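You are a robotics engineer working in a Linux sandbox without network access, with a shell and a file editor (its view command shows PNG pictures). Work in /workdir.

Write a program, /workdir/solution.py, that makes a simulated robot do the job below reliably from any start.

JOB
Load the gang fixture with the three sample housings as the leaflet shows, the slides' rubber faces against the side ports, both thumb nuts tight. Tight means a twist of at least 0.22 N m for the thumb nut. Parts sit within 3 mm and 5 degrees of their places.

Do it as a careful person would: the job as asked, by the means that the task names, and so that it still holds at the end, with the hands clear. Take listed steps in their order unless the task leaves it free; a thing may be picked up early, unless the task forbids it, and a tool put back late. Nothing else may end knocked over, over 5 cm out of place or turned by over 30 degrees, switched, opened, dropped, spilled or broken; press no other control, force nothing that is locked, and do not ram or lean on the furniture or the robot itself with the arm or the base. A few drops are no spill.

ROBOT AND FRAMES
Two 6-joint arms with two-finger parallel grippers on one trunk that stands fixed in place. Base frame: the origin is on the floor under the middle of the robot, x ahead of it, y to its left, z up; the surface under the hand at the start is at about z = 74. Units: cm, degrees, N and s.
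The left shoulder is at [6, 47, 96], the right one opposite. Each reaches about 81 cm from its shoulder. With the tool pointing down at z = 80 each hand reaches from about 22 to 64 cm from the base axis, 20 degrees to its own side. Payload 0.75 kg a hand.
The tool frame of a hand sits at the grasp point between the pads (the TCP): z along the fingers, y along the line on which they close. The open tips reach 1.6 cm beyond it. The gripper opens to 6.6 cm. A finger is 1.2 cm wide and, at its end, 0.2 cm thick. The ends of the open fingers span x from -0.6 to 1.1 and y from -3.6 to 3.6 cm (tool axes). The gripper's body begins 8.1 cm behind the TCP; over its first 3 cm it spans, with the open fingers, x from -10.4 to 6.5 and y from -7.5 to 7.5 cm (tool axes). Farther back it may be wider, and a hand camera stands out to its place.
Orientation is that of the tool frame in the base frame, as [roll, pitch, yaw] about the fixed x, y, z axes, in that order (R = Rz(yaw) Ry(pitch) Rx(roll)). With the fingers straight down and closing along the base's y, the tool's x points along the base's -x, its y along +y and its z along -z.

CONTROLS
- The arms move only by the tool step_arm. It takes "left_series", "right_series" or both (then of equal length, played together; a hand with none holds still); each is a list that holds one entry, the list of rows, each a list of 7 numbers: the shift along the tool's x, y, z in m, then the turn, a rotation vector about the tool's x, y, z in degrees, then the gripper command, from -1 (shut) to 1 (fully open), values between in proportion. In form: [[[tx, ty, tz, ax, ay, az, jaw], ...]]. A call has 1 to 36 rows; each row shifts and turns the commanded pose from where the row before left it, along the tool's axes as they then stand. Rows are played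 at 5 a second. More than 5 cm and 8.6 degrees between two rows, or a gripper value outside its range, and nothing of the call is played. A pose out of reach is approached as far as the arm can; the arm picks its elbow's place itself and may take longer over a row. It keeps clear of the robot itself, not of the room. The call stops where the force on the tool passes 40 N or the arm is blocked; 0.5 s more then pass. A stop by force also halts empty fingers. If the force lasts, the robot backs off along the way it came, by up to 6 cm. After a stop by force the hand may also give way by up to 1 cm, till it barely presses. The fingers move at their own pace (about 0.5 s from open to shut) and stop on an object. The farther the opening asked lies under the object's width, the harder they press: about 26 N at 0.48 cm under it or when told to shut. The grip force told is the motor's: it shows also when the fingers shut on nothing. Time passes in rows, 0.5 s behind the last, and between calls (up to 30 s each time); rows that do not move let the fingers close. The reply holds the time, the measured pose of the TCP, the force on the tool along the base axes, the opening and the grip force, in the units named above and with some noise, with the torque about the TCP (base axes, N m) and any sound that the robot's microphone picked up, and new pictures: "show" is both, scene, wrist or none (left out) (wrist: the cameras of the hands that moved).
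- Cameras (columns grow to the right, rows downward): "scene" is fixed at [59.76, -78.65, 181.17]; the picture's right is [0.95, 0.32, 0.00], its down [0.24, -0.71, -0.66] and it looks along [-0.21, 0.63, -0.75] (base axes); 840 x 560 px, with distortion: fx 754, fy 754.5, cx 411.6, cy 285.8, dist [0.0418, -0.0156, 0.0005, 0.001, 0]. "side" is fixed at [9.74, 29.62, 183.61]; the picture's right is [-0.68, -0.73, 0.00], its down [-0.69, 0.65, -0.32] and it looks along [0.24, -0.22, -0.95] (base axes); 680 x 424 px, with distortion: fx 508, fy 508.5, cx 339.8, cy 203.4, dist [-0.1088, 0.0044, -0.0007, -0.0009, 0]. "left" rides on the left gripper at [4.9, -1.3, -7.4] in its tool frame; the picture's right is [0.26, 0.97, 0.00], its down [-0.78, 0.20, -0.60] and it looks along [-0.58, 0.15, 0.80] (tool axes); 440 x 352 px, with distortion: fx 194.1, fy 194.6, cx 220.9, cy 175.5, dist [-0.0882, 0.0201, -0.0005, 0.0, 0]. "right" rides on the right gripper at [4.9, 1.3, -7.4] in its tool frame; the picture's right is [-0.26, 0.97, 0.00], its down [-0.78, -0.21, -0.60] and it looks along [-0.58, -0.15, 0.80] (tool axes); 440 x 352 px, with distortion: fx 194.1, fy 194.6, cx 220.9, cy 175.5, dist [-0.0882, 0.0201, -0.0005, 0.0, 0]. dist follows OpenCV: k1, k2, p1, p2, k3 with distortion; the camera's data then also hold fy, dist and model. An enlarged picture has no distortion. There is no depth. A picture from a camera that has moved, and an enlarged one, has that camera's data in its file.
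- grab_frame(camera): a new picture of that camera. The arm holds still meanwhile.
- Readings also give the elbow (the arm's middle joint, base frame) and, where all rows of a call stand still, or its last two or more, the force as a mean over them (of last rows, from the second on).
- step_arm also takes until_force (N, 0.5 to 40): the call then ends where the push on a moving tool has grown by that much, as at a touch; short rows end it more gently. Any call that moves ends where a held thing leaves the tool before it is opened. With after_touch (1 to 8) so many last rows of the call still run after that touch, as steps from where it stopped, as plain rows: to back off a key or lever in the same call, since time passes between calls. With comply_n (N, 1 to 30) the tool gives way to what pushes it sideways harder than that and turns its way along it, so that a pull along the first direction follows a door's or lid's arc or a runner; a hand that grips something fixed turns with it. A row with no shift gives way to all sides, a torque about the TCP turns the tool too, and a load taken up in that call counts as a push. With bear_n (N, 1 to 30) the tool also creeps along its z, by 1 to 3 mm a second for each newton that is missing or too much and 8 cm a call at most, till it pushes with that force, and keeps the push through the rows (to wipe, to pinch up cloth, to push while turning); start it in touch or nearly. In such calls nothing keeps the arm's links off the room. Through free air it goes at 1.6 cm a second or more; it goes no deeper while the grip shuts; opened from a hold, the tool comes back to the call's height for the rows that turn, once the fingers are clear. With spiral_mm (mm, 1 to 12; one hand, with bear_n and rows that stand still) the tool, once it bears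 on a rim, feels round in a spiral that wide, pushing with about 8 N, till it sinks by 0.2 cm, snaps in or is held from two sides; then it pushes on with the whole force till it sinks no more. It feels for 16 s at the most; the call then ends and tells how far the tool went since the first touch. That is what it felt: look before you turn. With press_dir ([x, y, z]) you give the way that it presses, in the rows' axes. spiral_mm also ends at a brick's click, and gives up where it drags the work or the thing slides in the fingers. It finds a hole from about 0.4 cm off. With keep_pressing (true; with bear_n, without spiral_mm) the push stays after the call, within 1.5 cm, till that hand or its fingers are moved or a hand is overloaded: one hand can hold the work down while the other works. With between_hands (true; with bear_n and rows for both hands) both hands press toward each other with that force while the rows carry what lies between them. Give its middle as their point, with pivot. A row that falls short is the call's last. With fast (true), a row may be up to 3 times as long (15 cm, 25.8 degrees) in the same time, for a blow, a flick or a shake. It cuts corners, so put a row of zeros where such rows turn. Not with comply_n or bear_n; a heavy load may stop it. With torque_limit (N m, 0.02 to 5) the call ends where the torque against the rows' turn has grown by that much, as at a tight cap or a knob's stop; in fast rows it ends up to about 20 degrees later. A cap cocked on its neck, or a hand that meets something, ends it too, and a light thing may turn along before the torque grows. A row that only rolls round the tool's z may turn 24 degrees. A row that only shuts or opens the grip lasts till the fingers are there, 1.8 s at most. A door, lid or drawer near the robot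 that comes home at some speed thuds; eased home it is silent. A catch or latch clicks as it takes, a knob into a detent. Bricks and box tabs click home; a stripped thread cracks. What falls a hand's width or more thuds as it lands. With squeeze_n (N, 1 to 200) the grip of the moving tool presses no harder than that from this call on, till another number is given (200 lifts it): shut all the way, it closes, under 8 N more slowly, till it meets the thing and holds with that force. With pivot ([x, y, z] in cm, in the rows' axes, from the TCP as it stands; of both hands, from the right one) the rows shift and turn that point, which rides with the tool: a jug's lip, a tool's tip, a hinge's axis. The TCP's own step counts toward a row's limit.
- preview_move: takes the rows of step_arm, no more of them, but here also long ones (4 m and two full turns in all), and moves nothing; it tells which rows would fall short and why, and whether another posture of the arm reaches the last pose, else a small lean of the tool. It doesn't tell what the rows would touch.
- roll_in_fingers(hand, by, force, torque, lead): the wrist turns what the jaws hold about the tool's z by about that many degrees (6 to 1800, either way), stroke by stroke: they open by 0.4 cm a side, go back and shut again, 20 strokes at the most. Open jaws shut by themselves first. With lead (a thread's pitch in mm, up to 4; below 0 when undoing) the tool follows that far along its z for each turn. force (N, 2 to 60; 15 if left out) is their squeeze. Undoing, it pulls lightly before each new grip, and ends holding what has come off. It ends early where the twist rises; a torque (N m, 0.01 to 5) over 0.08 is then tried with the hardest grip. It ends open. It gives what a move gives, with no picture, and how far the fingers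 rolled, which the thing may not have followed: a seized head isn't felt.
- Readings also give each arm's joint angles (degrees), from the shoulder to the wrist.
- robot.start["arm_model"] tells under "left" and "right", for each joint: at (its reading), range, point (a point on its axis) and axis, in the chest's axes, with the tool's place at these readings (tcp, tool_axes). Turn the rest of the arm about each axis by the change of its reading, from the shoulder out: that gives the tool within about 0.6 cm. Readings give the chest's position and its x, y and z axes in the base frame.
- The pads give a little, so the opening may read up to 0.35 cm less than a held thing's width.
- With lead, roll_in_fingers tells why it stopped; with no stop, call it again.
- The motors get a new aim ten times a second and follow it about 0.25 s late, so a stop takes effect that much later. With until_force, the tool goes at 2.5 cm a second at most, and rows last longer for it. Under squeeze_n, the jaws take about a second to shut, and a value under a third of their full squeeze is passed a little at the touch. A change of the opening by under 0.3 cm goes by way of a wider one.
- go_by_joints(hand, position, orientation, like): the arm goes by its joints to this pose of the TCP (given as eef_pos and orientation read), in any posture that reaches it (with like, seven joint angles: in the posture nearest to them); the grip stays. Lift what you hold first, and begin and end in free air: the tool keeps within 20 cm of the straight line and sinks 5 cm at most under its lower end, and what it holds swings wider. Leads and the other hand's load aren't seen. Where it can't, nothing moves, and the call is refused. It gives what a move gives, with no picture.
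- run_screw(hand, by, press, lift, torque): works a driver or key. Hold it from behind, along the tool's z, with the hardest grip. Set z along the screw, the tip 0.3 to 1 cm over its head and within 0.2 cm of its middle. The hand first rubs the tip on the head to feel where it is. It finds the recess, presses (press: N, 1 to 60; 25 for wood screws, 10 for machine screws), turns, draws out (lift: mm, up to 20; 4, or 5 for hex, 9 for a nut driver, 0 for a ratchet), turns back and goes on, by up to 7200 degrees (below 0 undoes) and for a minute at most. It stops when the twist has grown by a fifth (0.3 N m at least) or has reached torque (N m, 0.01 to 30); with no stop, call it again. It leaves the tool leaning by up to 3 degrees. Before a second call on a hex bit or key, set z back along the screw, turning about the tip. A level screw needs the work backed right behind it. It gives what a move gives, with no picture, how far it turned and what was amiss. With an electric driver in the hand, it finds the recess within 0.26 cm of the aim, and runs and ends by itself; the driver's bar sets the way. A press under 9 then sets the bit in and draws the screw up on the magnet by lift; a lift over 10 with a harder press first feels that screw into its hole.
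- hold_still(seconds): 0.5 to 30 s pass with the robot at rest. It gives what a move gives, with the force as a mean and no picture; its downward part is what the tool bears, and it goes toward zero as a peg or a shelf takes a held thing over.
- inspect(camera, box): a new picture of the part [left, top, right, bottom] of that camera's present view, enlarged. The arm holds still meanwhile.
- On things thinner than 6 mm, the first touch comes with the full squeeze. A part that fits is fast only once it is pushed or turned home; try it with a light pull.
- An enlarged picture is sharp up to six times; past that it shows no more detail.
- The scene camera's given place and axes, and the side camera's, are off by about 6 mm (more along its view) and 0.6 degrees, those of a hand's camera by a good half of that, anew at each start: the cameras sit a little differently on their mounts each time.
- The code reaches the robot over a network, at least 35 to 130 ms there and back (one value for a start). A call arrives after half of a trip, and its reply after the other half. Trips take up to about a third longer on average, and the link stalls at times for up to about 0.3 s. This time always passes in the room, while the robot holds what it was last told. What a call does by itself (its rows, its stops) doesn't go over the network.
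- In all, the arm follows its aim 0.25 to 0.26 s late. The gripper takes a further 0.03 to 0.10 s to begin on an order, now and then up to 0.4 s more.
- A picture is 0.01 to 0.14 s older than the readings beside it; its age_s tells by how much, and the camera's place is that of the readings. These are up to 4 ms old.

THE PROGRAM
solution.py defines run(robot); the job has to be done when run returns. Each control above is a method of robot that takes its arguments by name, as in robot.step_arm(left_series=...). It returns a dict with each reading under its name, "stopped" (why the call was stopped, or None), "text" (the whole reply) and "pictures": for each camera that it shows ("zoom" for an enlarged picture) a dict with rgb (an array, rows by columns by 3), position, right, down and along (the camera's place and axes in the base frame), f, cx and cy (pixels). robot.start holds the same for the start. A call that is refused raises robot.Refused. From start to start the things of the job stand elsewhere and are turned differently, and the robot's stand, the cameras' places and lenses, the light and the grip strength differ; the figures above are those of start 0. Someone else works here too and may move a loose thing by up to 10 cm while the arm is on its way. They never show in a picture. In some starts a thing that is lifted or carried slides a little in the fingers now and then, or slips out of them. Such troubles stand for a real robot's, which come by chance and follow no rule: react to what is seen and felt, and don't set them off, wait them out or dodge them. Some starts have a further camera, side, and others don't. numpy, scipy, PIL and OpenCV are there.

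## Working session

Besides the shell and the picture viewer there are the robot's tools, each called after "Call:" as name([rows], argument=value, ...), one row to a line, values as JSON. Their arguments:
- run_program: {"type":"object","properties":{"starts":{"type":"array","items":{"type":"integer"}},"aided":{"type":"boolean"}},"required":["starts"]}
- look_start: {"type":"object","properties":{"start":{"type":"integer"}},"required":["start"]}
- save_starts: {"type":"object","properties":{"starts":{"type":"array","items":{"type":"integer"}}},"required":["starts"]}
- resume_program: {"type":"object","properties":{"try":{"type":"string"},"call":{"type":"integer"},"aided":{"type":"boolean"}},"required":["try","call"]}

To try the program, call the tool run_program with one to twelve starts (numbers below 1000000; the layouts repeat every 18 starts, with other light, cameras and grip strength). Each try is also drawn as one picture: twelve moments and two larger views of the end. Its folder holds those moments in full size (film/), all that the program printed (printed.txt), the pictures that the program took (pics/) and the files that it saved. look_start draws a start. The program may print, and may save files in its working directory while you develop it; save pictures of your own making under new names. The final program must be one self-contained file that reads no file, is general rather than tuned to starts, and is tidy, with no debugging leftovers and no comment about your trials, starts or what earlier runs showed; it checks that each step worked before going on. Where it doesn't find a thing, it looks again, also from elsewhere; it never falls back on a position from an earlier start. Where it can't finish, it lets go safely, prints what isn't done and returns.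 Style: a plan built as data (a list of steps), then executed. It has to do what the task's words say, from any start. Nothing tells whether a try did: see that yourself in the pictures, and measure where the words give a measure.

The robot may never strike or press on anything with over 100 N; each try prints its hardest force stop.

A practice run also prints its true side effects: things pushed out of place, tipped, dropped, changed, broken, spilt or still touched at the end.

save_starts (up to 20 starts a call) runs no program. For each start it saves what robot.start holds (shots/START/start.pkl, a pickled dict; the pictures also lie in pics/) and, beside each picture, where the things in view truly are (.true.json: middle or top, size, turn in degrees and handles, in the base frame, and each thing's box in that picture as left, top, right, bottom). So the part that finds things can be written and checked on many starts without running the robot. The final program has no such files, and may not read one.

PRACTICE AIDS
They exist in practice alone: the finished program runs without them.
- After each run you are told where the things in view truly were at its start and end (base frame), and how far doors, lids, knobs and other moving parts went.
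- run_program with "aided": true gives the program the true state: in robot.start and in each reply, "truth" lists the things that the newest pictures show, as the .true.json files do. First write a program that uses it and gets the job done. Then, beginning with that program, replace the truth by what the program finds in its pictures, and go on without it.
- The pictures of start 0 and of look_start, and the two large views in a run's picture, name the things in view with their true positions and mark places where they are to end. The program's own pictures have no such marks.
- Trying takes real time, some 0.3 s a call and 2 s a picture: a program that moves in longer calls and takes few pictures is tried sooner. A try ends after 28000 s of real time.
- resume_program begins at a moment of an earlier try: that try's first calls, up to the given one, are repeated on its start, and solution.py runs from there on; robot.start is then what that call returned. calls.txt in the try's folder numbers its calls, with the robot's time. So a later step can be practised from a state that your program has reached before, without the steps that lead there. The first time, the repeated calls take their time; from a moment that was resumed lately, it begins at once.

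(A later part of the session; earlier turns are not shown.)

```bash
cd /workdir && cat src/j_skills.py src/k_job.py
```

```text
# ---------------------------------------------------------------- picking up and putting down

# How far off a thing may lie, as a twist: first as a rule, then after a mishap.
ON_TABLE = [(0.3, 0.3, 0.12, 0.25, 0.25, 2), (0.8, 0.8, 0.2, 0.5, 0.5, 6)]
IN_FINGERS = [(0.15, 0.08, 0.15, 0.3, 0.4, 0.8), (0.8, 0.12, 0.8, 0.8, 8, 2)]
ON_FIXTURE = [(0.15, 0.15, 0.1, 0.2, 0.2, 0.6), (0.4, 0.4, 0.2, 0.4, 0.4, 1.5)]
JUST_PUT = [(0.2, 0.2, 0.15, 0.7, 0.7, 1.5), (0.6, 0.6, 0.6, 12, 12, 4)]


def above(hand, T, height):
    """A tool pose above T, drawn in toward the shoulder where the arm doesn't reach that."""
    inward = unit((apply(hand.base(), hand.shoulder) - T[:3, 3]) * (X + Y))
    poses = shifted(T, height * UP + np.outer(np.arange(0, 6, 0.3), inward))
    return poses[np.minimum(hand.joints(poses)[1], 0.5).argmax()]


def displacement(kind, A, B):
    """How far, in cm and degrees, a thing in pose B lies from pose A."""
    turns = [norm(turn_of(R.T @ B[:3, :3])) for R in (A @ kind.symmetries)[:, :3, :3]]
    angle = angle_between(A[:3, 2], B[:3, 2]) if len(turns) > 2 else min(turns)
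    return norm(apply(A, kind.shape.middle) - apply(B, kind.shape.middle)), angle


class Wrench:
    """A hand as it stands to turn one nut: with its fingertips clear of the bar, and its wrist turned back."""

    LEVEL, SPAN, TORQUE = STUD_TOP + 0.58, 165, 0.3

    def __init__(self, hand, tool):
        self.hand, self.turns = hand, 0.0
        self.tool = tool @ pose(R=rot_z(-self.SPAN - hand.joints(tool)[0][5]))

    def stroke(self, end):
        """Turn the wrist to this reading; says whether it got there before the torque rose."""
        hand, begin = self.hand, self.hand.q[5]
        try:
            hand.roll(end, 36, torque_limit=self.TORQUE)
        except Trouble:
            if "torque" not in hand.reply["stopped"]:
                raise
        self.turns += (hand.q[5] - begin) / 360
        log("      stroke", hand.q[5] - begin, self.turns, hand.tool[:3, 3], hand.reply[hand.side + "_ft_torque"][2], hand.width, hand.reply["stopped"] and "STOP")
        return not hand.reply["stopped"]


class Handler(Bench):
    """Picks things up and puts them down, by sight."""

    def close_up(self, hand, points):
        """A new picture, enlarged on these points."""
        view = hand.snap((points[:, None] + box_corners(*[(-0.5, 0.5)] * 3)).reshape(-1, 3))
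        view.focus = (points.min(0) + points.max(0)) / 2
        if hand.load:
            hand.load.T = hand.tool @ hand.load.held
        return view

    def locate(self, thing, view, spreads):
        """The fit of a thing in a picture, near to where it is thought to be; None if there is no good one."""
        centre, axes, best = view.focus, np.eye(6), None
        if thing.held is not None:
            centre, axes = apply(view.hand.tool, thing.grip.pad), np.kron(np.eye(2), view.hand.tool[:3, :3])
        for deviations in spreads:
            spread = axes * np.square(deviations) @ axes.T
            fit = fit_shape(self.expose([view], [thing]), thing.kind.shape, thing.T, spread, centre, tries=100)
            surprise = fit.temper(thing.T, spread, view.pixel_size(centre))
            log("      look", view.number, thing.kind.name, spreads.index(deviations), twist_between(thing.T, fit.T, centre), fit.share, fit.count, float(surprise))
            view.fitted = thing.kind.name, thing.T, fit.T
            if fit.share > (best.share - 0.03 if best else 0.45) and fit.count > 25:
                best = fit
            if fit.share > 0.52 and surprise < 10:
                break
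        if best and len(thing.kind.symmetries) > 2:
            best.T = best.T @ pose(R=rot_z(-heading((inverse(thing.T) @ best.T)[:, 0])))
        return best

    def confirm(self, hand, thing):
        """See exactly where a thing lies, and, if it lies on its side, which way round."""
        view, expected = self.close_up(hand, thing.corners), thing.T
        fits = []
        for flip in (0, 180) if abs(expected[2, 2]) < 0.5 else (0,):
            thing.T = twisted(expected, np.r_[0, 0, 0, 0, 0, flip], thing.middle)
            fits.append(self.locate(thing, view, ON_TABLE))
        if not any(fits):
            raise thing.lost("is not where it was")
        best = max(filter(None, fits), key=lambda fit: fit.share + 0.03 * (fit is fits[0]))
        thing.T = best.T
        if best is not fits[0]:
            raise Trouble(f"a {thing.kind.name} lies the other way round")

    def hover(self, hand, T, height):
        self.travel(hand, hand.joints(above(hand, T, height))[0])

    def rise(self, hand, T, clear):
        """Go straight up from T till clear, and some way on."""
        hand.glide(shifted(T, clear * UP), np.zeros(3), 1.2)
        hand.glide(above(hand, T, clear + 2.5), np.zeros(3), 2.0)

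    def line_up(self, hand, T, marks, tolerance):
        """Bring these points of the tool to where they lie in pose T. Sticky joints follow best on the way down."""
        tip = marks.mean(0)
        for _ in range(5):
            hand.glide(above(hand, T, 1.0), tip, 1.2)
            hand.sink(T, tip)
            misses = hand.miss(T, marks)
            log("      line up", misses.ravel())
            if np.linalg.norm(misses[:, :2], axis=1).max() < tolerance:
                break

    def pick(self, carry):
        """Grip a thing and lift it."""
        hand, thing, grip = carry.hand, carry.thing, carry.grip
        thing.T, hand.opening = carry.pick @ inverse(grip.T), grip.width + PLAY
        self.hover(hand, carry.pick, max(4.5, thing.corners[:, 2].max() + 3 - carry.pick[2, 3]))
        self.confirm(hand, thing)
        tool = thing.T @ grip.T
        self.line_up(hand, tool, grip.pad[None], 0.22)
        hand.set_opening(0.0)
        log("      width", hand.width, grip.width, hand.miss(tool, grip.pad))
        if abs(hand.width - grip.width + 0.1) > 0.4:
            hand.set_opening(grip.width + PLAY)
            raise thing.lost("was missed")
        clear = Stop(thing.T, thing.seat).rise
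        if thing.seat:
            thing.seat.thing = thing.seat = None
        hand.load, thing.grip = thing, grip
        thing.held = shifted(inverse(grip.T), hand.miss(tool, grip.pad) @ hand.tool[:3, :3] * [1, 0, 1])
        self.rise(hand, tool, clear)

    def check_hold(self, hand):
        """See how the thing lies in the fingers."""
        thing = hand.load
        thing.T = hand.tool @ thing.held
        seen = hand.holds() and self.locate(thing, self.close_up(hand, thing.corners), IN_FINGERS)
        if not seen:
            thing.grip = thing.grip.changed(thing.grip.T, True)
            raise Trouble(f"the {thing.kind.name} is not seen in the fingers")
        thing.T, thing.held = seen.T, inverse(hand.tool) @ seen.T
        off, angle = displacement(thing.kind, inverse(thing.grip.T), thing.held)
        if off > 0.55 or angle > 5:
            thing.grip = thing.grip.changed(inverse(thing.held), angle > 12)
            raise Trouble(f"the {thing.kind.name} has slid in the fingers")

    def look_at_seat(self, hand, seat):
        """A picture of a seat, and how the hand's reckoning displaces things there."""
        base = seat.under.thing if seat.under else self.things[0]
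        size = 3.0 if seat.under or seat.kind is NUT else 9.0
        view = self.close_up(hand, (apply(seat.T, seat.marks)[:, None] + box_corners(*[(-size, size)] * 2, (0, size))).reshape(-1, 3))
        seen = self.locate(base, view, ON_FIXTURE)
        if seen is None:
            raise Trouble(f"the seat of the {seat.name} is not seen")
        return view, seen.T @ inverse(base.T)

    def insert(self, hand, seat, target):
        """Lower the thing in the hand, a little at a time, into its seat at this pose; says whether it went in."""
        thing = hand.load
        tool, marks = target @ inverse(thing.held), apply(thing.held, seat.marks)
        tip = marks.mean(0)
        self.line_up(hand, shifted(tool, seat.entry + 0.35 * UP), marks, 0.1 + 0.05 * (len(marks) > 1))
        height, step, unloaded = -hand.miss(tool, tip)[2], 0.9, hand.upthrust
        while height > 0.1 and step < 1.8:
            aside, last = seat.entry * (X + Y) * (height > 6.5), height
            hand.glide(shifted(tool, aside + (max(height, 0.5) - step) * UP), tip, 0.6, free=height > 5.5)
            height = -hand.miss(tool, tip)[2]
            log("      insert", step, hand.miss(tool, tip), hand.reply[hand.side + "_contact_force"])
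            step = 0.9 if height < last - 0.2 else step + 0.4
            if hand.upthrust > unloaded + 4.5 and (step > 1 or height < seat.entered):
                break
        if height > seat.entered:
            hand.relax()
            self.rise(hand, tool, seat.entry[2] + 0.7)
        return height <= seat.entered

    def let_go(self, hand):
        thing = hand.load
        hand.relax()
        hand.set_opening(thing.grip.width + PLAY)
        thing.T, thing.held, hand.load = hand.tool @ thing.held, None, None
        self.rise(hand, hand.tool, max(2.0, thing.corners[:, 2].max() + 0.5 - hand.tool[2, 3]))

    def set_down(self, hand, target):
        """Put the thing in the hand on the table, and see where it has come to rest."""
        thing = hand.load
        tool, foot = target @ inverse(thing.held), thing.held[:3, 3]
        self.line_up(hand, shifted(tool, 0.5 * UP), foot[None], 0.5)
        for depth in (0.15, 0.45, 0.8):
            hand.glide(shifted(tool, -depth * UP), foot, 0.4, free=False)
            log("      set down", hand.miss(tool, foot))
            if hand.miss(tool, foot)[2] > -0.15:
                break
        self.let_go(hand)
        thing.T = target
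        self.confirm(hand, thing)

    def check_seated(self, hand, thing, seat, target):
        """See whether a thing that was let go of sits in its seat."""
        thing.T, thing.seat = target, seat
        view, error = self.look_at_seat(hand, seat)
        thing.T = error @ target
        seen = self.locate(thing, view, JUST_PUT)
        if seen is None:
            raise thing.lost("is not where it was put")
        thing.T = inverse(error) @ seen.T
        off, angle = displacement(thing.kind, target, thing.T)
        log("      put off", off, angle)
        if off < 0.33 and angle < 5:
            thing.T, seat.thing = seat.T, thing

    def put(self, carry):
        """Put the thing in the hand down at its stop."""
        hand, thing, seat = carry.hand, carry.thing, carry.stop.seat
        for attempt in range(7):
            self.hover(hand, carry.target @ inverse(thing.held), carry.stop.rise + 2.8)
            self.check_hold(hand)
            if seat is None:
                return self.set_down(hand, carry.target)
            aside = (attempt > 1) * (-1) ** attempt * ([0.3 * Y, 0.1 * X, 0.5 * Y] if seat.kind is SLIDE else [0.12 * X, 0.12 * Y, 0 * X])[attempt // 2 - 1]
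            target = shifted(self.look_at_seat(hand, seat)[1] @ carry.target, aside)
            if self.insert(hand, seat, target):
                if seat.kind is NUT:
                    return self.start_thread(hand, seat, target)
                self.let_go(hand)
                return self.check_seated(hand, thing, seat, carry.target)
        thing.grip.cost += 4
        thing.grip = thing.grip.changed(thing.grip.T, True)
        raise Trouble(f"the {seat.name} does not go in")

    def start_thread(self, hand, seat, target):
        """Give the nut in the hand its first turns."""
        nut, tool = hand.load, target @ inverse(hand.load.held)
        nut.wrench = Wrench(hand, pose(target[:3, 3] * (X + Y) + Wrench.LEVEL * UP, tool[:3, :3]) @ pose(-nut.grip.pad))
        nut.wrench.stroke(Wrench.SPAN)
        nut.T, nut.held, hand.load, nut.seat, seat.thing = seat.T, None, None, seat, nut
        while nut.wrench.turns < 4.4:
            if not self.turn_nut(nut, 2 * Wrench.SPAN):
                raise Trouble(f"the {seat.name} binds")
        self.leave_nut(nut)

    def turn_nut(self, nut, angle):
        """Grip a nut anew and turn it; says whether it went all that way."""
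        wrench, hand = nut.wrench, nut.wrench.hand
        hand.set_opening(nut.grip.width + PLAY)
        hand.roll(-Wrench.SPAN, 16)
        for _ in range(4):
            miss = hand.miss(wrench.tool, nut.grip.pad)
            if norm(miss[:2]) < 0.22 and abs(miss[2]) < 0.24:
                break
            self.line_up(hand, wrench.tool, nut.grip.pad[None], 0.22)
        hand.set_opening(0.0)
        if abs(hand.width - nut.grip.width) > 0.4:
            raise nut.lost("is not on its stud")
        return wrench.stroke(angle - Wrench.SPAN)

    def leave_nut(self, nut):
        hand = nut.wrench.hand
        hand.set_opening(nut.grip.width + PLAY)
        self.rise(hand, hand.tool, 2.0)


# ---------------------------------------------------------------- the job

ORDER = [HOUSING, SLIDE, SLEEVE, NIPPLE, BAR, NUT]


class Loader(Handler):
    """Does the steps of the job. A step that meets with trouble can be begun again."""

    def __init__(self, robot):
        super().__init__(robot)
        self.robot, self.seats = robot, fixture_seats()

    def carries(self, things, stops):
        terrains = [self.terrain([thing]) for thing in things]
        return [Carry(hand, thing, stops, terrain) for thing, terrain in zip(things, terrains) for hand in self.hands]

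    def plan_carry(self, things, goal):
        """The first carry on the easiest way of one of these things to the goal."""
        kind, stops = goal.kind, [Stop(goal.T, goal)]
        carry = easiest(self.carries(things, stops))
        if carry.cost > 9:
            terrain = self.terrain(things if len(things) == 1 else ())
            spare = [Stop(seat.T, seat) for seat in self.seats.values()
                     if seat.kind is kind is not NUT and seat is not goal and not seat.thing]
            relays = spare + table_stops(kind, things, terrain)
            carry = easiest(self.carries(things, rate_stops(self.hands, kind, stops, relays, terrain)))
        if not np.isfinite(carry.cost):
            raise Trouble(f"no way to bring a {kind.name} to its seat")
        return carry

    def move(self, carry):
        log("   carry", carry.hand.side, carry.thing.kind.name, carry.thing.T[:3, 3], "to", carry.stop.seat and carry.stop.seat.name, carry.target[:3, 3], "tilt", round(angle_between(carry.pick[:3, 2], -UP)), "w", carry.grip.width, "cost", float(carry.cost), "t", carry.hand.reply["t"])
        if carry.thing.held is None:
            self.pick(carry)
        self.put(carry)

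    def fetch(self, kind):
        """Set out, within easy reach, those things of a kind that the loaded fixture would be in the way of."""
        before = ORDER[:ORDER.index(kind)]
        loaded = sum((seat.kind.shape.bulk.at(seat.T) for seat in self.seats.values() if seat.kind in before), self.room())
        for thing in sorted(self.all(kind), key=lambda thing: thing.held is None):
            later = Terrain(self.bulk([thing] + [other for other in self.things if other.kind in before]) + loaded)
            cost = min(stop_costs(hand, kind, kind.grips, [Stop(thing.T)], later).min() for hand in self.hands)
            if thing.held is not None or cost > (2.2 if kind is BAR else 5):
                goals = [Stop(seat.T, seat) for seat in self.seats.values() if seat.kind is kind]
                stops = rate_stops(self.hands, kind, goals, table_stops(kind, [thing], self.terrain([thing])), later)
                carry = easiest(self.carries([thing], stops[len(goals):]))
                if np.isfinite(carry.cost):
                    self.move(carry)

    def load(self, name):
        """Bring a thing to the seat of that name."""
        seat = self.seats[name]
        things = ([hand.load for hand in self.hands if hand.load]
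                  or [thing for thing in self.all(seat.kind) if not (thing.seat and thing.seat.thing is thing)])
        for _ in range(6):
            if seat.thing:
                return
            carry = self.plan_carry(things, seat)
            things = [carry.thing]
            self.move(carry)
        raise Trouble(f"the {name} is not in its seat")

    def tighten(self, name):
        """Turn a nut till it has taken the full torque in a slow stroke."""
        self.load(name)
        nut = self.seats[name].thing
        hand, angle = nut.wrench.hand, 110
        hand.opening = nut.grip.width + PLAY
        self.hover(hand, nut.wrench.tool, 4.0)
        while (free := self.turn_nut(nut, angle)) or angle > 110:
            angle = 2 * Wrench.SPAN if free else 110
            if nut.wrench.turns > 12:
                raise nut.lost("does not get tight")
        self.leave_nut(nut)
        if nut.wrench.turns < 4:
            raise Trouble(f"the {name} binds")

    def calibrate_hand(self, number):
        self.calibrate(self.hands[number])

    def park(self):
        for hand in self.hands:
            self.travel_alone(hand, hand.rest)

    def back_off(self, hand):
        """Let go of what is not the hand's load, and rise clear of all things."""
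        hand.relax()
        if hand.load and not hand.holds():
            hand.load.T = hand.tool @ hand.load.held
            print(hand.load.lost("has left the fingers"))
            hand.load = None
        if not hand.load and hand.opening == 0:
            hand.set_opening(min(hand.width + PLAY, hand.OPEN))
        gap = self.terrain([hand.load]).gaps(hand.tool, hand.outline(), 1)[0]
        if gap < 1:
            self.rise(hand, hand.tool, min(max(-gap, 1.5), 10))

    def recover(self):
        for hand in self.hands:
            self.back_off(hand)
        for thing in self.things:
            if thing.missing:
                self.search(thing)

    def do(self, step, *arguments):
        """Do a step of the plan, and say whether it worked in the end."""
        for attempt in range(8):
            try:
                if attempt:
                    self.recover()
                step(self, *arguments)
                return True
            except (Trouble, self.robot.Refused) as trouble:
                print(f"{step.__name__}: {trouble}")
        return False

    def give_up(self):
        """Put down what the hands hold, and take them out of the way."""
        for thing in [hand.load for hand in self.hands if hand.load]:
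            carry = easiest(self.carries([thing], table_stops(thing.kind, [thing], self.terrain([thing]))))
            if np.isfinite(carry.cost):
                self.hover(carry.hand, carry.target @ inverse(thing.held), 4.0)
                self.set_down(carry.hand, carry.target)
        self.park()


PLAN = [
    (Loader.calibrate_hand, 0), (Loader.calibrate_hand, 1), (Loader.survey,),
    (Loader.fetch, BAR), (Loader.fetch, SLEEVE), (Loader.fetch, NIPPLE),
    *[(Loader.load, f"{place} housing") for place in ("right", "middle", "left")],
    *[(Loader.load, f"{place} slide") for place in ("middle", "left", "right")],
    *[(Loader.load, f"{place} sleeve") for place in ("left", "middle", "right")],
    *[(Loader.load, f"{place} nipple") for place in ("left", "middle", "right")],
    (Loader.load, "bar"), (Loader.load, "right nut"), (Loader.load, "left nut"),
    *[(Loader.tighten, f"{place} nut") for place in ("left", "right", "left", "right")],
    (Loader.park,),
]


def run(robot):
    loader = Loader(robot)
    for number, step in enumerate(PLAN):
        if not loader.do(*step):
            for thing in loader.things:
                thing.missing = False
            loader.do(Loader.give_up)
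            print("Not done:", "; ".join(" ".join([step.__name__, *map(str, what)]) for step, *what in PLAN[number:]))
            return
    print("The fixture is loaded and both nuts are tight.")
```

```bash
cd /workdir && cat xlog.py x11.py build.sh resume.sh lg.sh show.py dev.py; cp -r src src_ctx7
```

```text
import pickle, time, builtins, resource
_LOG = open("log.txt", "w")
np.set_printoptions(precision=2, suppress=True, linewidth=200)
def log(*a):
    builtins.print(*[round(x, 2) if isinstance(x, float) else x for x in a], file=_LOG, flush=True)
RECENT, COUNT = [], [0]
_VIEWS = open("views.pkl", "wb")
def flush_views(keep):
    while len(RECENT) > keep:
        v=RECENT.pop(0); d={k:x for k,x in v.__dict__.items() if k not in('hand','blockers','blurred','rgb')}; d['side']=v.hand.side
        d['jpg']=cv2.imencode('.png',v.rgb)[1]; pickle.dump(d,_VIEWS); _VIEWS.flush()
_snap = Hand.snap
def snap(self, points=None):
    flush_views(0)
    v = _snap(self, points); RECENT.append(v); v.number = COUNT[0]; COUNT[0] += 1; return v
Hand.snap = snap
def dump(b, name, extra=None):
    flush_views(0)
    H={h.side:{k:getattr(h,k) for k in('stand','errors','doubt','mount','nominal','sightings','table_colour','q')} for h in b.hands}
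    pickle.dump(dict(views=[],hands=H,extra=extra,things=[(t.kind.name,t.T,t.seat) for t in b.things]),open(name,'wb'))
import os, re, glob, traceback
KINDS={k.name:k for k in list(globals().values()) if isinstance(k,Kind)}
TRUE_NAMES={'sample housing':'housing','blanking slide':'slide','clamp bar':'bar','sealing sleeve':'sleeve','test nipple':'nipple','thumb nut':'nut'}
def save_state(b,name,step):
    H={h.side:{k:getattr(h,k) for k in('stand','errors','doubt','mount','nominal','sightings','table_colour','sag','slack','aim','command','in_step','opening')} for h in b.hands}
    W={t.seat.name:(t.wrench.hand.side,t.wrench.tool,t.wrench.turns) for t in b.things if t.wrench and t.seat}
    pickle.dump(dict(hands=H,step=step,views=[],extra=None,t=b.hands[0].reply['t'],wrenches=W,things=[(t.kind.name,t.T,t.seat and t.seat.name) for t in b.things]),open(name,'wb'))
def load_state(b,path,keys=None):
    S=pickle.load(open(path,'rb'))
    for h in b.hands: h.__dict__.update({k:v for k,v in S['hands'][h.side].items() if k!='q'})
    b.things=[Thing(KINDS[n],T) for n,T,_ in S['things']]; b.surveyed=True
    for t,(n,T,seat) in zip(b.things,S['things']):
        if seat: t.seat=b.seats[seat]; t.seat.thing=t
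        if seat in S.get('wrenches',{}):
            side,tool,turns=S['wrenches'][seat]; t.wrench=Wrench(b.hands[side=='right'],tool); t.wrench.turns=turns; t.grip=NUT.grips[-1]
    return S.get('step',0)
def true_near(b,thing,every=False):
    tr=b.robot.grab_frame(camera='scene').get('truth')
    if not tr: return
    F=[x for x in tr if 'fixture' in x['name']]
    if F: b.true_origin=np.r_[F[0]['centre'][:2],74]
    O=getattr(b,'true_origin',-b.hands[0].base()[:3,3])
    L=sorted([x for x in tr if TRUE_NAMES.get(x['name'])==thing.kind.name],key=lambda x:norm(x['centre']-O-thing.middle))
    for x in L[:3 if every else 1]:
        log('      TRUTH',thing.kind.name,'centre',np.array(x['centre'])-O,'believed',thing.middle,'foot',round(x['foot_top_z'][0]-74,2),'yaw',x['yaw'],'tilt',x['tilt'])
_move=Loader.move
def move(self,carry):
    try: _move(self,carry)
    except Trouble: true_near(self,carry.thing,True); raise
    true_near(self,carry.thing)
Loader.move=move
_print=builtins.print
def print(*a): log('!!',*a,'t',now())
def now(): return max(h.reply['t'] for h in B.hands)
def run(robot):
    global B
    start=int(re.search(r'start(\d+)',os.getcwd()).group(1)) if 'start' in os.getcwd() else None
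    log(os.getcwd())
    B=b=Loader(robot); first=0
    try:
        old=sorted(glob.glob(f'/workdir/runs/*_start{start}/step3.pkl'))[::-1]
        old=[o for o in old if int(o.split('/')[3][:3])>30]+sorted(glob.glob(f'/workdir/runs/017_start{start}/state.pkl'))
        if RESUME: first=load_state(b,RESUME)+SHIFT
        elif old and REUSE:
            keep=[{k:getattr(h,k) for k in('sag','slack','aim','command','in_step','opening')} for h in b.hands]
            load_state(b,old[0]); first=3
            for h,k in zip(b.hands,keep): h.__dict__.update(k)
        for k,(step,*a) in enumerate(PLAN):
            if k<first or k>=LAST: continue
            log('STEP',k,step.__name__,*a,'t',now(),'cpu',time.process_time(),'MB',resource.getrusage(0).ru_maxrss>>10)
            if k>2: save_state(b,f'step{k}.pkl',k)
            if not b.do(step,*a): _print('FAILED step',k,*a); log('FAILED'); break
        else: _print('DONE'); log('DONE',now())
    except Exception:
        log(traceback.format_exc()); _print(traceback.format_exc()[-300:])
    finally:
        for t in b.things: t.seat=None
        dump(b,'state.pkl')
RESUME=None; LAST=99; SHIFT=0; REUSE=True
#!/bin/sh
# build.sh [extra files] : concatenates src into solution.py
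cd /workdir; cat src/*.py "$@" > solution.py
#!/bin/sh
# resume.sh RUN STEP [LAST] [extra files]: builds a solution that goes on from that step, prints the call
cd /workdir; R=$1; S=$2; L=${3:-99}; shift; shift; shift
./build.sh xlog.py x11.py "$@"; echo "RESUME='/workdir/runs/$R/step$S.pkl'; LAST=$L" >> solution.py
python3 - $R $S <<'P'
import sys,re
R,S=sys.argv[1:]
t=float(re.search(rf'STEP {S} .* t ([\d.]+) cpu',open(f'/workdir/runs/{R}/log.txt').read()).group(1))
L=[l.split() for l in open(f'/workdir/runs/{R}/calls.txt')]
k=[l for l in L if float(l[1])<=t+.051 and l[3]=='step_arm'][-1]; print('call',k)
P
#!/bin/sh
# lg.sh RUN from [to]
sed -n "/STEP $2 /,/STEP ${3:-99} /p" /workdir/runs/$1/log.txt | grep -v "^  File\|^    [a-z~]\|^  *[~^]" | sed 's/raw \[[^]]*\]//; s/  */ /g; s/\[ /[/g; s/ \]/]/g; s/\b0\././g' | cut -c1-${W:-150}
from dev import *
import sys
def show(items,out='tmp/show.png'):
    ims=[]; cache_={}; n=len(items); cols=min(3,n) if n!=4 else 2; k=1.0 if n not in(1,2,4) else 1.45
    for run,num in items:
        if run not in cache_: cache_[run]=restore(run)
        v=cache_[run].views[num]; im=None; kk=k*440/v.size[0]
        if hasattr(v,'fitted'):
            name_,T0,T1=v.fitted; tool=v.hand.true_pose(v.q); v.blockers=v.hand.fingers(v.width).at(tool)
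            im=overlay(v,KINDS[name_].shape,T0,kk,(255,0,255),step=5/kk); im=overlay(v,KINDS[name_].shape,T1,kk,im=im,step=3/kk)
        else: im=cv2.resize((255*(v.rgb/255.)**.6).astype(np.uint8)[...,::-1].copy(),None,fx=kk,fy=kk)
        im=cv2.resize(im,(int(440*k),int(352*k))); cv2.putText(im,f'{run[9:]}:{num}',(5,20),0,.7,(0,255,255),2); ims.append(im)
    while len(ims)%cols: ims.append(0*ims[0])
    cv2.imwrite(out,np.vstack([np.hstack(ims[i:i+cols]) for i in range(0,len(ims),cols)]))
if __name__=='__main__':
    items=[]
    for a in sys.argv[1:]:
        if 'start' in a: run=a
        else: items.append((run,int(a)))
    show(items)
import os
os.environ['OMP_NUM_THREADS']=os.environ['OPENBLAS_NUM_THREADS']='1'
from scipy.optimize import least_squares
import glob, pickle, json, time
for f in sorted(glob.glob('/workdir/src/[a-z]_*.py')): exec(compile(open(f).read(),f,'exec'))
from mont import mont
def overlay(view,shape,T,k=1,col=(0,255,0),im=None,gamma=0.6,step=2.):
    if im is None:
        im=(255*(view.rgb/255.)**gamma).astype(np.uint8)[...,::-1].copy()
        im=cv2.resize(im,None,fx=k,fy=k,interpolation=cv2.INTER_CUBIC)
    _,px,_=shape.visible_edges(view,T,step)
    for u in (px+.5)*k-.5:
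        im[int(round(u[1]))%im.shape[0],int(round(u[0]))%im.shape[1]]=col
    return im
def load(p): return pickle.load(open(p,'rb'))
np.set_printoptions(precision=2,suppress=True,linewidth=170)
def bundle(make,P,free,items,reaches=(6,4,3,2,2),psig=0.15,step=4.,verbose=True):
    """items: dicts with view,T,sig ; refines P (dict) and the poses."""
    P=dict(P); P00=dict(P)
    for it in items: it.setdefault('T0',it['T'].copy()); it.setdefault('tw',np.zeros(6))
    for reach in reaches:
        S=make(P); Ss=[make({**P,k:P[k]+1e-5}) for k in free]; n=len(free); N=n+6*len(items)
        blocks=[]
        for i,it in enumerate(items):
            v,T=it['view'],it['T']; eye=apply(inverse(T),v.eye); sp=step*v.pixel_size(apply(T,S.middle))*1.00137
            X,D=S.edges(eye,sp); keep=v.inside(v.project(apply(T,X)),3)
            keep[keep]=~S.bulk.hides(eye,X[keep])&~v.blockers.hides(v.eye,apply(T,X[keep]))
            px=v.project(apply(T,X[keep])); nr=unit(v.project(apply(T,(X+.01*D)[keep]))-px)[:,::-1]*[1,-1]
            J=np.zeros((len(px),n+6))
            for j,Sj in enumerate(Ss):
                Xj=Sj.edges(eye,sp)[0]
                if len(Xj)==len(X): J[:,j]=((v.project(apply(T,Xj[keep]))-px)*nr).sum(1)/1e-5
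            for j in range(6): J[:,n+j]=((v.project(apply(twisted(it['T0'],it['tw']+.001*np.eye(6)[j],it['T0'][:3,3]),X[keep]))-px)*nr).sum(1)/.001
            blocks.append((np.r_[:n,n+6*i:n+6*i+6],J,*v.edge_peaks(px,nr,reach+1,1))); v.blurred={}
            if not len(px): blocks.pop()
        pr=np.r_[np.full(n,psig),np.concatenate([it['sig'] for it in items])]**-2.
        cur=np.r_[[P[k]-P00[k] for k in free],np.concatenate([it['tw'] for it in items])]; d=np.zeros(N)
        for width in np.geomspace(.6*reach,.3*reach,4):
            H=np.diag(pr); g=-pr*cur; sh=[]
            for idx,J,off,st in blocks:
                miss=off-(J@d[idx])[:,None]; W=st*np.exp(-.5*(miss/width)**2); b=np.arange(len(J)),W.argmax(1); w=W[b]/(2*width)**2
                H[np.ix_(idx,idx)]+=J.T@(J*w[:,None]); g[idx]+=J.T@(w*off[b]); sh.append(((abs(miss[b])<1.1)&(st[b]>.33)).mean())
            d=np.linalg.solve(H,g)
        for j,k in enumerate(free): P[k]+=d[j]
        for i,it in enumerate(items): it['tw']=it['tw']+d[n+6*i:n+6*i+6]; it['T']=twisted(it['T0'],it['tw'],it['T0'][:3,3]); it['share']=sh[i]
        if verbose: print(reach,np.mean(sh))
    sd=np.sqrt(np.diag(np.linalg.inv(H)))
    print(', '.join(f'{k}={P[k]:.3f}'+(f'(?{sd[j]:.2f})' if sd[j]>.02 else '') for j,k in enumerate(free)))
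    return P
def log(*a): print(*[round(x, 2) if isinstance(x, float) else x for x in a])
KINDS={k.name:k for k in globals().values() if isinstance(k,Kind)}
class FakeRobot:
    def __init__(s,n=0): s.start=load(f'/workdir/shots/{n}/start.pkl')
    def grab_frame(s,camera): return dict(pictures={camera:s.start['pictures'][camera]})
def restore(run,name='state.pkl',cls=None,views=True):
    S=load(f'/workdir/runs/{run}/{name}'); b=(cls or Bench)(FakeRobot()); H={h.side:h for h in b.hands}
    for k,d in S['hands'].items(): H[k].__dict__.update(d)
    if run.startswith('016'):
        for h in b.hands: h.stand=shifted(h.stand,0.2*UP)
    if os.path.exists(f'/workdir/runs/{run}/views.pkl') and views:
        F=open(f'/workdir/runs/{run}/views.pkl','rb')
        try:
            while 1: d=pickle.load(F); d['rgb']=cv2.imdecode(d.pop('jpg'),1); S['views'].append(d)
        except EOFError: pass
    for d in S['views']:
        v=View.__new__(View); v.__dict__.update(d); v.hand=H[d['side']]; v.blurred={}; v.blockers=Bulk(); b.views.append(v)
    b.things=[Thing(KINDS[n],T) for n,T,_ in S['things']]; b.extra=S['extra']
    return b
FIX={**{s:(47,11) for s in(0,2,8,9,13,15,16)},**{s:(57,1) for s in(1,3,7,11,14)},5:(52,6),10:(52,6),4:(47,6),6:(47,21),12:(42,6),17:(42,6)}
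NAMES={'sample housing':(HOUSING,180),'blanking slide':(SLIDE,90),'clamp bar':(BAR,90),'sealing sleeve':(SLEEVE,0),'test nipple':(NIPPLE,0),'thumb nut':(NUT,0)}
def true_things(s):
    from vis import truth
    out=[]; F=np.r_[FIX[s%18],74]
    for t in truth(s%18):
        if t['name'] in NAMES:
            k,y=NAMES[t['name']]; T=pose(np.r_[t['centre'][:2],t['foot_top_z'][0]]-F,rot_z(t['yaw']+y))
            if t.get('tilt',0)>45: T=pose(np.r_[t['centre'][:2],74]-F,rot_z(t['yaw']+90))@k.rests[1]
            out.append(Thing(k,T))
    return out
LEAF={1:(12.26,-10.27,3),4:(15.13,13,0),6:(21.8,-10.8,0),9:(20.17,-9.88,-3),13:(20.55,-8.08,1),17:(16.3,1.67,8),0:(16.8,5.2,-2),2:(24.6,-.2,0),3:(16.2,6.2,7),5:(20.2,1.8,-15),7:(18.5,-9.9,3),8:(22.1,8.3,-5),10:(20.3,7.4,-3),11:(24.4,.8,0),12:(21,-2.5,11),14:(21.1,4.8,-8),15:(20.1,4,-2),16:(18,11.4,7)}
def true_bench(s,cls=None):
    s%=18
    b=(cls or Bench)(FakeRobot()); b.surveyed=True
    for h in b.hands: h.stand=pose(-np.r_[FIX[s],74]); h.q=h.rest.copy()
    TT=true_things(s); sl=np.array([t.T for t in TT if t.kind is SLIDE]); L=LEAF[s]
    for t in TT:
        if t.T[2,2]<.5: t.T=twisted(t.T,np.r_[0,0,0,0,0,180.],t.middle)
    b.things+=TT+[Thing(LEAFLET,pose([*L[:2],0],rot_z(L[2]))),Thing(SLIDE_HOLDER,pose(sl[:,:3,3].mean(0)*[1,1,0],sl[0,:3,:3])),Thing(NIPPLE_HOLDER,pose([-1.4,-32.1,0] if s==4 else [2,-33,0]))]
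    return b
```

View /workdir/start0/pics/000_scene.png

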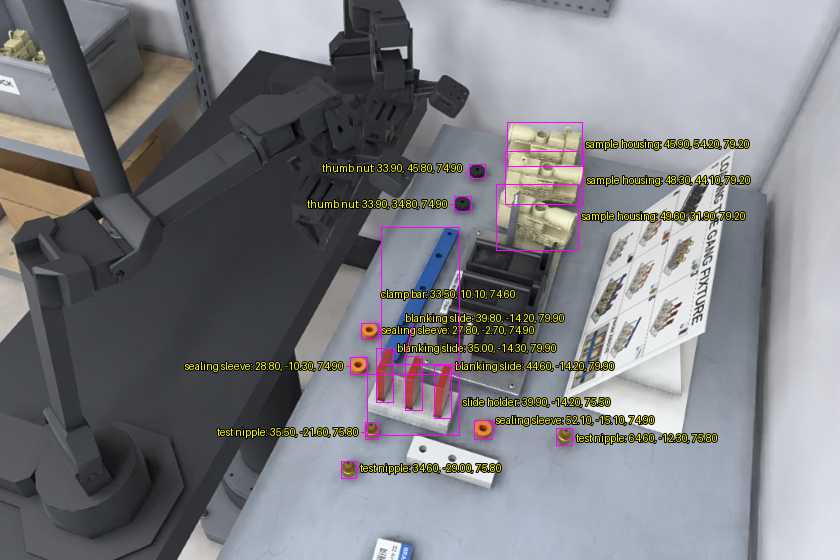

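```bash
cd /workdir && nproc && free -m && df -h . | tail -1 && ls runs | tail -20 && cat housing2.py | head -60; ps aux | grep -i python | head
```

```text
2
               total        used        free      shared  buff/cache   available
Mem:            3984         358        3389          13         464        3626
Swap:              0           0           0
/dev/vda        252G  3.5G   78G   5% /
023_start12
024_start0
025_start0
026_start0
027_start0
028_start0
029_start0
030_start0
031_start0
032_start0
033_start1
033_start11
033_start12
033_start15
033_start17
033_start2
033_start3
033_start4
033_start6
033_start7
from housing import *
H1=dict(xp=.5,zp=7.95,rp=1.38,ri=1.1,rh=.5,zh=6.3,zt=6.9,r1=1.05,x2=3.35,r2=1.76,x3=6.87,r3=1.95,x4=7.4,r4=1.5,
 bx=-1.05,by=1.5,bz=8.3,br=.45,cx0=-7.4,cx1=-4.8,cy=1.27,cz=9.0,dy=1.8,dz=6.5,dz0=1.5,ex=-4.55,ey0=-1.1,ey1=-.7,ez=9.62,er=.76,eh=.35,
 ky=2.0,kz=6.25,kx=2.35,rx=5.9,ry=1.95,ax0=-4.6,ax1=7.1,ay=2.5,az=3.2,az0=1.5,fx=0.,ac=.6)
H1.update(xp=0.505, zp=7.878, rp=1.42, ri=1.13, zt=6.900, r1=1.114, x2=3.478, r2=1.796, x3=6.916, r3=1.930, r4=1.45, bx=-1.062, by=1.565, bz=8.257, cx0=-7.402, cx1=-4.787, cy=1.285, cz=9.068, dy=1.725, dz=6.564, dz0=1.531, ex=-4.544, ey0=-1.099, ey1=-0.690, ez=9.6, er=0.74, eh=0.350, ky=1.994, kz=6.242, kx=2.259, ry=1.885, ax1=7.107, ay=2.519, az=3.178, az0=1.502)
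X=[1,0,0];Y=[0,1,0]
def makeh(P):
    g=type('P',(),P); s=Shape()
    s.lathe([g.xp,0,0],[(g.rp,6.2),(g.rp,g.zp)],rings=(1,)).ring([g.xp,0,g.zp],g.ri)
    s.lathe([0,0,g.zt],[(g.r1,1.85),(g.r2,g.x2),(g.r2,g.x3),(g.r3,g.x3),(g.r3,g.x4)],X,(3,4)).ring([g.x4,0,g.zt],g.r4,X)
    for k in(-1,1):
        s.rounding([0,k*(g.by-g.br),g.bz-g.br],g.br,(-4.5,g.bx-g.br),X,[0,k,1])
        s.rounding([g.bx-g.br,k*(g.by-g.br),0],g.br,(6.2,g.bz-g.br),UP,[1,k,0])
        s.outline([[g.kx,k*g.ry,g.kz],[g.rx,k*g.ry,g.kz]],False)
    s.rounding([g.bx-g.br,0,g.bz-g.br],g.br,(g.br-g.by,g.by-g.br),Y,[1,0,1])
    s.body(np.vstack([box_corners((-4.7,g.bx),(g.br-g.by,g.by-g.br),(6.2,g.bz-g.br)),box_corners((-4.7,g.bx-g.br),(-g.by,g.by),(6.2,g.bz-g.br)),box_corners((-4.7,g.bx-g.br),(g.br-g.by,g.by-g.br),(g.bz,))]))
    s.box((g.cx0,g.cx1),(-g.cy,g.cy),(g.dz,g.cz)).box((g.cx0,g.cx1),(-g.dy,g.dy),(g.dz0,g.dz))
    s.lathe([g.ex,0,g.ez],[(g.er,g.ey0),(g.er,g.ey1)],Y).ring([g.ex,g.ey0,g.ez],g.eh,Y).ring([g.ex,g.ey1,g.ez],g.eh,Y)
    s.box((g.cx1,g.kx),(-g.ky,g.ky),(g.az,g.kz),False).outline([[g.cx1,-g.ky,g.kz],[g.kx,-g.ky,g.kz],[g.kx,g.ky,g.kz],[g.cx1,g.ky,g.kz]],False)
    s.box((g.ax0,g.ax1-g.ac),(-g.ay,g.ay),(g.az0,g.az),False).box((g.ax0,g.ax1),(g.ac-g.ay,g.ay-g.ac),(g.az0,g.az),False).box((g.ax0+.6,g.fx),(-g.ay,g.ay),(0,g.az0),False)
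    for k in(-1,1):
        s.outline([[g.ax0+.8,k*g.ay,0],[g.fx,k*g.ay,0]],False).outline([[1.8,k*g.ay,g.az0],[g.ax1-g.ac,k*g.ay,g.az0]],False).outline([[g.ax0+.8,k*g.ay,g.az],[g.ax1-g.ac,k*g.ay,g.az]],False)
    for z in(g.az0,g.az): s.outline([[g.ax1,g.ac-g.ay,z],[g.ax1,g.ay-g.ac,z]],False)
    return s
if __name__=='__main__':
    corr,items=load('tmp/h2.pkl'); S=makeh(H1)
    for it in items:
        v=it['view']; v.blockers=Bulk()
        for o in items:
            if o['s']==it['s'] and o['cam']==it['cam'] and o is not it: v.blockers=v.blockers+S.bulk.at(o['T'])
    for it in items:
        v=it['view']; f=fit_shape([v],S,it['T'],[.6,.6,.3,.2,.2,.7],tries=200); it['T0']=it['T']; it['tw']=twist_between(it['T'],f.T,it['T'][:3,3]); it['T1']=f.T; it['sig']=[.6,.6,.15,.2,.2,.7]; it['ok']=f.share>.5; v.blurred={}; print(round(f.share,2),end=' ')
    for it in items: it['T']=it['T1']
    items=[it for it in items if it['ok']]
    P=bundle(makeh,H1,[k for k in H1 if k not in('x4','ac','fx','ax0','rx','rh','zh')],items,reaches=(6,5,4,3,3,2,2),psig=.1)
    print(np.round([it['share'] for it in items],2),np.mean([it['tw'] for it in items],0)); pickle.dump((P,items),open('tmp/h1.pkl','wb'))
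    S=makeh(P); mont([overlay(it['view'],S,it['T'],gamma=1.3,col=(0,0,255),step=1.5) for it in [items[i] for i in(1,6,12,3,5,10)]],'tmp/a.png',3,640)
agent     7788  0.0  0.0   4320  2772 ?        S    04:43   0:00 grep -i python
```

```bash
cd /workdir
for r in runs/033_start*; do echo $r $(grep -c "look.*housing" $r/log.txt); done; W=140 ./lg.sh 033_start7 6 9 | grep -v "line up"; cat mont.py
```

```text
runs/033_start1 50
runs/033_start11 16
runs/033_start12 28
runs/033_start15 16
runs/033_start17 28
runs/033_start2 16
runs/033_start3 12
runs/033_start4 9
runs/033_start6 17
runs/033_start7 10
STEP 6 load right housing t 27.5 cpu 4.98 MB 179
 carry left housing [14.25 21.11 .] to middle housing [-1.5 . 2.2] tilt 30 w 3.08 cost 14.42 t 27.5
 look 3 housing 0 [.08 .24 -.04 .14 -.07 .14] .68 378 1.19
 short .19 2.1
 width 3.14 3.08 [.02 -.02 -.]
 look 4 housing 0 [-.11 .02 .08 -.03 -.16 -.07] .56 249 1.15
 look 5 fixture 0 [.06 .1 .06 .09 .18 -.06] .76 753 1.9
 short .35 -1.2
 short .36 -.6
 short .36 -1.5
 insert .9 [-.24 .08 -1.56] [1.3, -1.1, 2.6]
 insert .9 [-.2 .06 -1.15] [-5.6, 4.1, 4.6]
 insert .9 [-.01 .1 -.12] [-.8, -.4, 2.1]
 insert .9 [-.05 .13 -.04] [-4.1, 2.4, 7.6]
 look 6 fixture 0 [.1 .13 .06 .05 .17 -.06] .75 1103 2.28
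 look 6 housing 0 [. -.14 .09 -1.62 .33 .11] .69 221 6.46
 put off .15 1.66
 TRUTH housing centre [-.77 .32 7.47] believed [-1.48 . 7.35] foot 2.2 yaw -180.0 tilt 0
 carry right housing [-1.5 . 2.2] to right housing [-1.5 -9. 2.2] tilt 36 w 3.08 cost 4.75 t 5.1
 look 7 housing 0 [.1 .05 .19 -.01 .11 .03] .53 307 2.8
 width 3.13 3.08 [-.1 .12 .16]
 look 8 housing 0 [-.07 -.03 -.13 -.08 -.54 .38] .52 241 3.53
 look 9 fixture 0 [.03 .05 .07 .14 -.01 -.15] .77 793 1.15
 insert .9 [-.17 .09 -1.33] [-.6, .2, 1.6]
 insert .9 [-.03 .05 -.54] [-.5, .4, 3.1]
 insert .9 [-.01 .06 -.04] [-3.5, -3.0, 4.7]
 look 10 fixture 0 [.07 .01 .09 .2 -.03 -.04] .77 982 2.03
 look 10 housing 0 [.03 .05 .1 .14 .1 -.18] .62 178 .58
 put off .12 .26
 TRUTH housing centre [-.77 -8.58 7.47] believed [-1.48 -9. 7.35] foot 2.2 yaw 180.0 tilt 0
STEP 7 load middle housing t 96.9 cpu 8.96 MB 179
 carry left housing [5.55 30.07 .] to middle housing [-1.5 . 2.2] tilt 30 w 3.08 cost 4.06 t 70.1
 look 11 housing 0 [. .13 -.09 .13 -.04 .3] .66 366 1.08
 width 3.15 3.08 [. .02 -.03]
 look 12 housing 0 [-.11 .01 .09 .21 -.04 -.41] .54 235 1.26
 look 13 fixture 0 [.07 .12 .04 -.11 .14 -.2] .79 584 1.96
 short .21 -3.3
 short .22 -3.5
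 short .24 -2.6
 insert .9 [-.05 -.06 -1.59] [-9.8, 12.1, .7]
 insert .9 [-.29 .04 -1.22] [-.5, -1.8, 2.9]
 insert .9 [-.09 .12 -.89] [2.4, -6.0, 4.9]
 insert .9 [.19 .16 -.32] [3.6, -8.2, 6.9]
 look 14 fixture 0 [.09 .14 .05 -.02 .09 -.12] .74 897 1.74
 look 14 housing 0 [.1 -.22 .05 -1.3 -.1 -.91] .57 177 5.35
 put off .22 1.59
 TRUTH housing centre [-.77 .32 7.97] believed [-1.48 . 7.35] foot 2.0 yaw -180.0 tilt 6
STEP 8 load left housing t 130.4 cpu 10.6 MB 179
 carry left housing [3.86 40.83 .] to left housing [-1.5 9. 2.2] tilt 8 w 3.08 cost .66 t 130.4
 look 15 housing 0 [-.13 .09 .03 -.11 .11 .42] .7 387 .79
 width 3.15 3.08 [.11 -.1 -.01]
 TRUTH housing centre [-8.87 31.22 2.57] believed [3.74 40.91 5.18] foot -.3 yaw 135.0 tilt 93
 TRUTH housing centre [-.77 .32 7.97] believed [3.74 40.91 5.18] foot 2.0 yaw -180.0 tilt 6
 TRUTH housing centre [-.77 -8.58 7.47] believed [3.74 40.91 5.18] foot 2.2 yaw 180.0 tilt 0
!! load: the left arm was stopped: stopped in row 9 (left hand): the held thing left the tool; the commanded pose is now the measured one t 
!! a housing has left the fingers t 145.2
 candidate housing [-9.95 32.16 .15] -60 .48 .39 197 .54 True
 candidate housing [-10.79 32.62 .01] 114 .33 .42 248 .52 True
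 candidate housing [-8.86 31.97 .] -19 .51 .43 178 .58 True
 candidate housing [-9.4 31.51 -.] 161 .5 .43 203 .58 True
 candidate housing [-11.96 35.56 .17] -36 .45 .38 147 .52 True
 candidate housing [-11.65 36.27 -.01] 147 .52 .43 188 .58 True
 candidate housing [-7.54 31.51 .08] 98 .47 .32 201 .46 True
 candidate housing [-7.67 31.51 -.08] -76 .41 .37 219 .49 True
 candidate housing [-10.87 33.28 .17] -140 .44 .26 125 .39 True
 candidate housing [-10.07 33.86 .01] 44 .37 .27 142 .38 True
 candidate housing [-13.66 35.46 .03] -9 .45 .41 129 .55 True
 candidate housing [-13.69 34.95 .28] 172 .41 .42 159 .54 True
 candidate housing [-11.61 35.94 -.2] 109 .41 .39 212 .51 True
 candidate housing [-11.36 35.94 .05] -78 .46 .33 177 .47 True
 candidate housing [-9.44 28.9 .11] 131 .29 .38 201 .46 True
 candidate housing [-10.26 30.33 -.01] -45 .38 .47 210 .58 True
 candidate housing [-13.82 31.59 2.36] 161 .58 .34 123 .51 True
 candidate housing [-10.96 40.04 2.4] -22 .33 .45 156 .55 True
 candidate housing [-5.82 34.65 2.68] -46 .74 .79 318 1.01 True
 candidate housing [-13.53 28.05 2.68] 135 .47 .57 236 .71 True
!! load: no way to bring a housing to its seat t 153.9
!! load: no way to bring a housing to its seat t 160.0
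!! load: no way to bring a housing to its seat t 162.9
!! load: no way to bring a housing to its seat t 166.0
!! load: no way to bring a housing to its seat t 168.8
!! load: no way to bring a housing to its seat t 171.5
!! load: no way to bring a housing to its seat t 174.5
FAILED
import sys, cv2, numpy as np
def mont(files, out, cols=3, w=None, labels=True):
    ims=[cv2.imread(f) if isinstance(f,str) else f for f in files]
    if w: ims=[cv2.resize(i,(w,int(i.shape[0]*w/i.shape[1])),interpolation=cv2.INTER_AREA if w<i.shape[1] else cv2.INTER_CUBIC) for i in ims]
    H=max(i.shape[0] for i in ims); W=max(i.shape[1] for i in ims)
    rows=(len(ims)+cols-1)//cols
    o=np.zeros((rows*H,cols*W,3),np.uint8)
    for k,i in enumerate(ims):
        i=i.copy()
        if labels and isinstance(files[k],str): cv2.putText(i,files[k][-28:],(3,12),0,0.4,(0,255,255),1)
        o[k//cols*H:k//cols*H+i.shape[0],k%cols*W:k%cols*W+i.shape[1]]=i
    cv2.imwrite(out,o)
if __name__=='__main__':
    mont(sys.argv[4:],sys.argv[1],int(sys.argv[2]),int(sys.argv[3]) or None)
```

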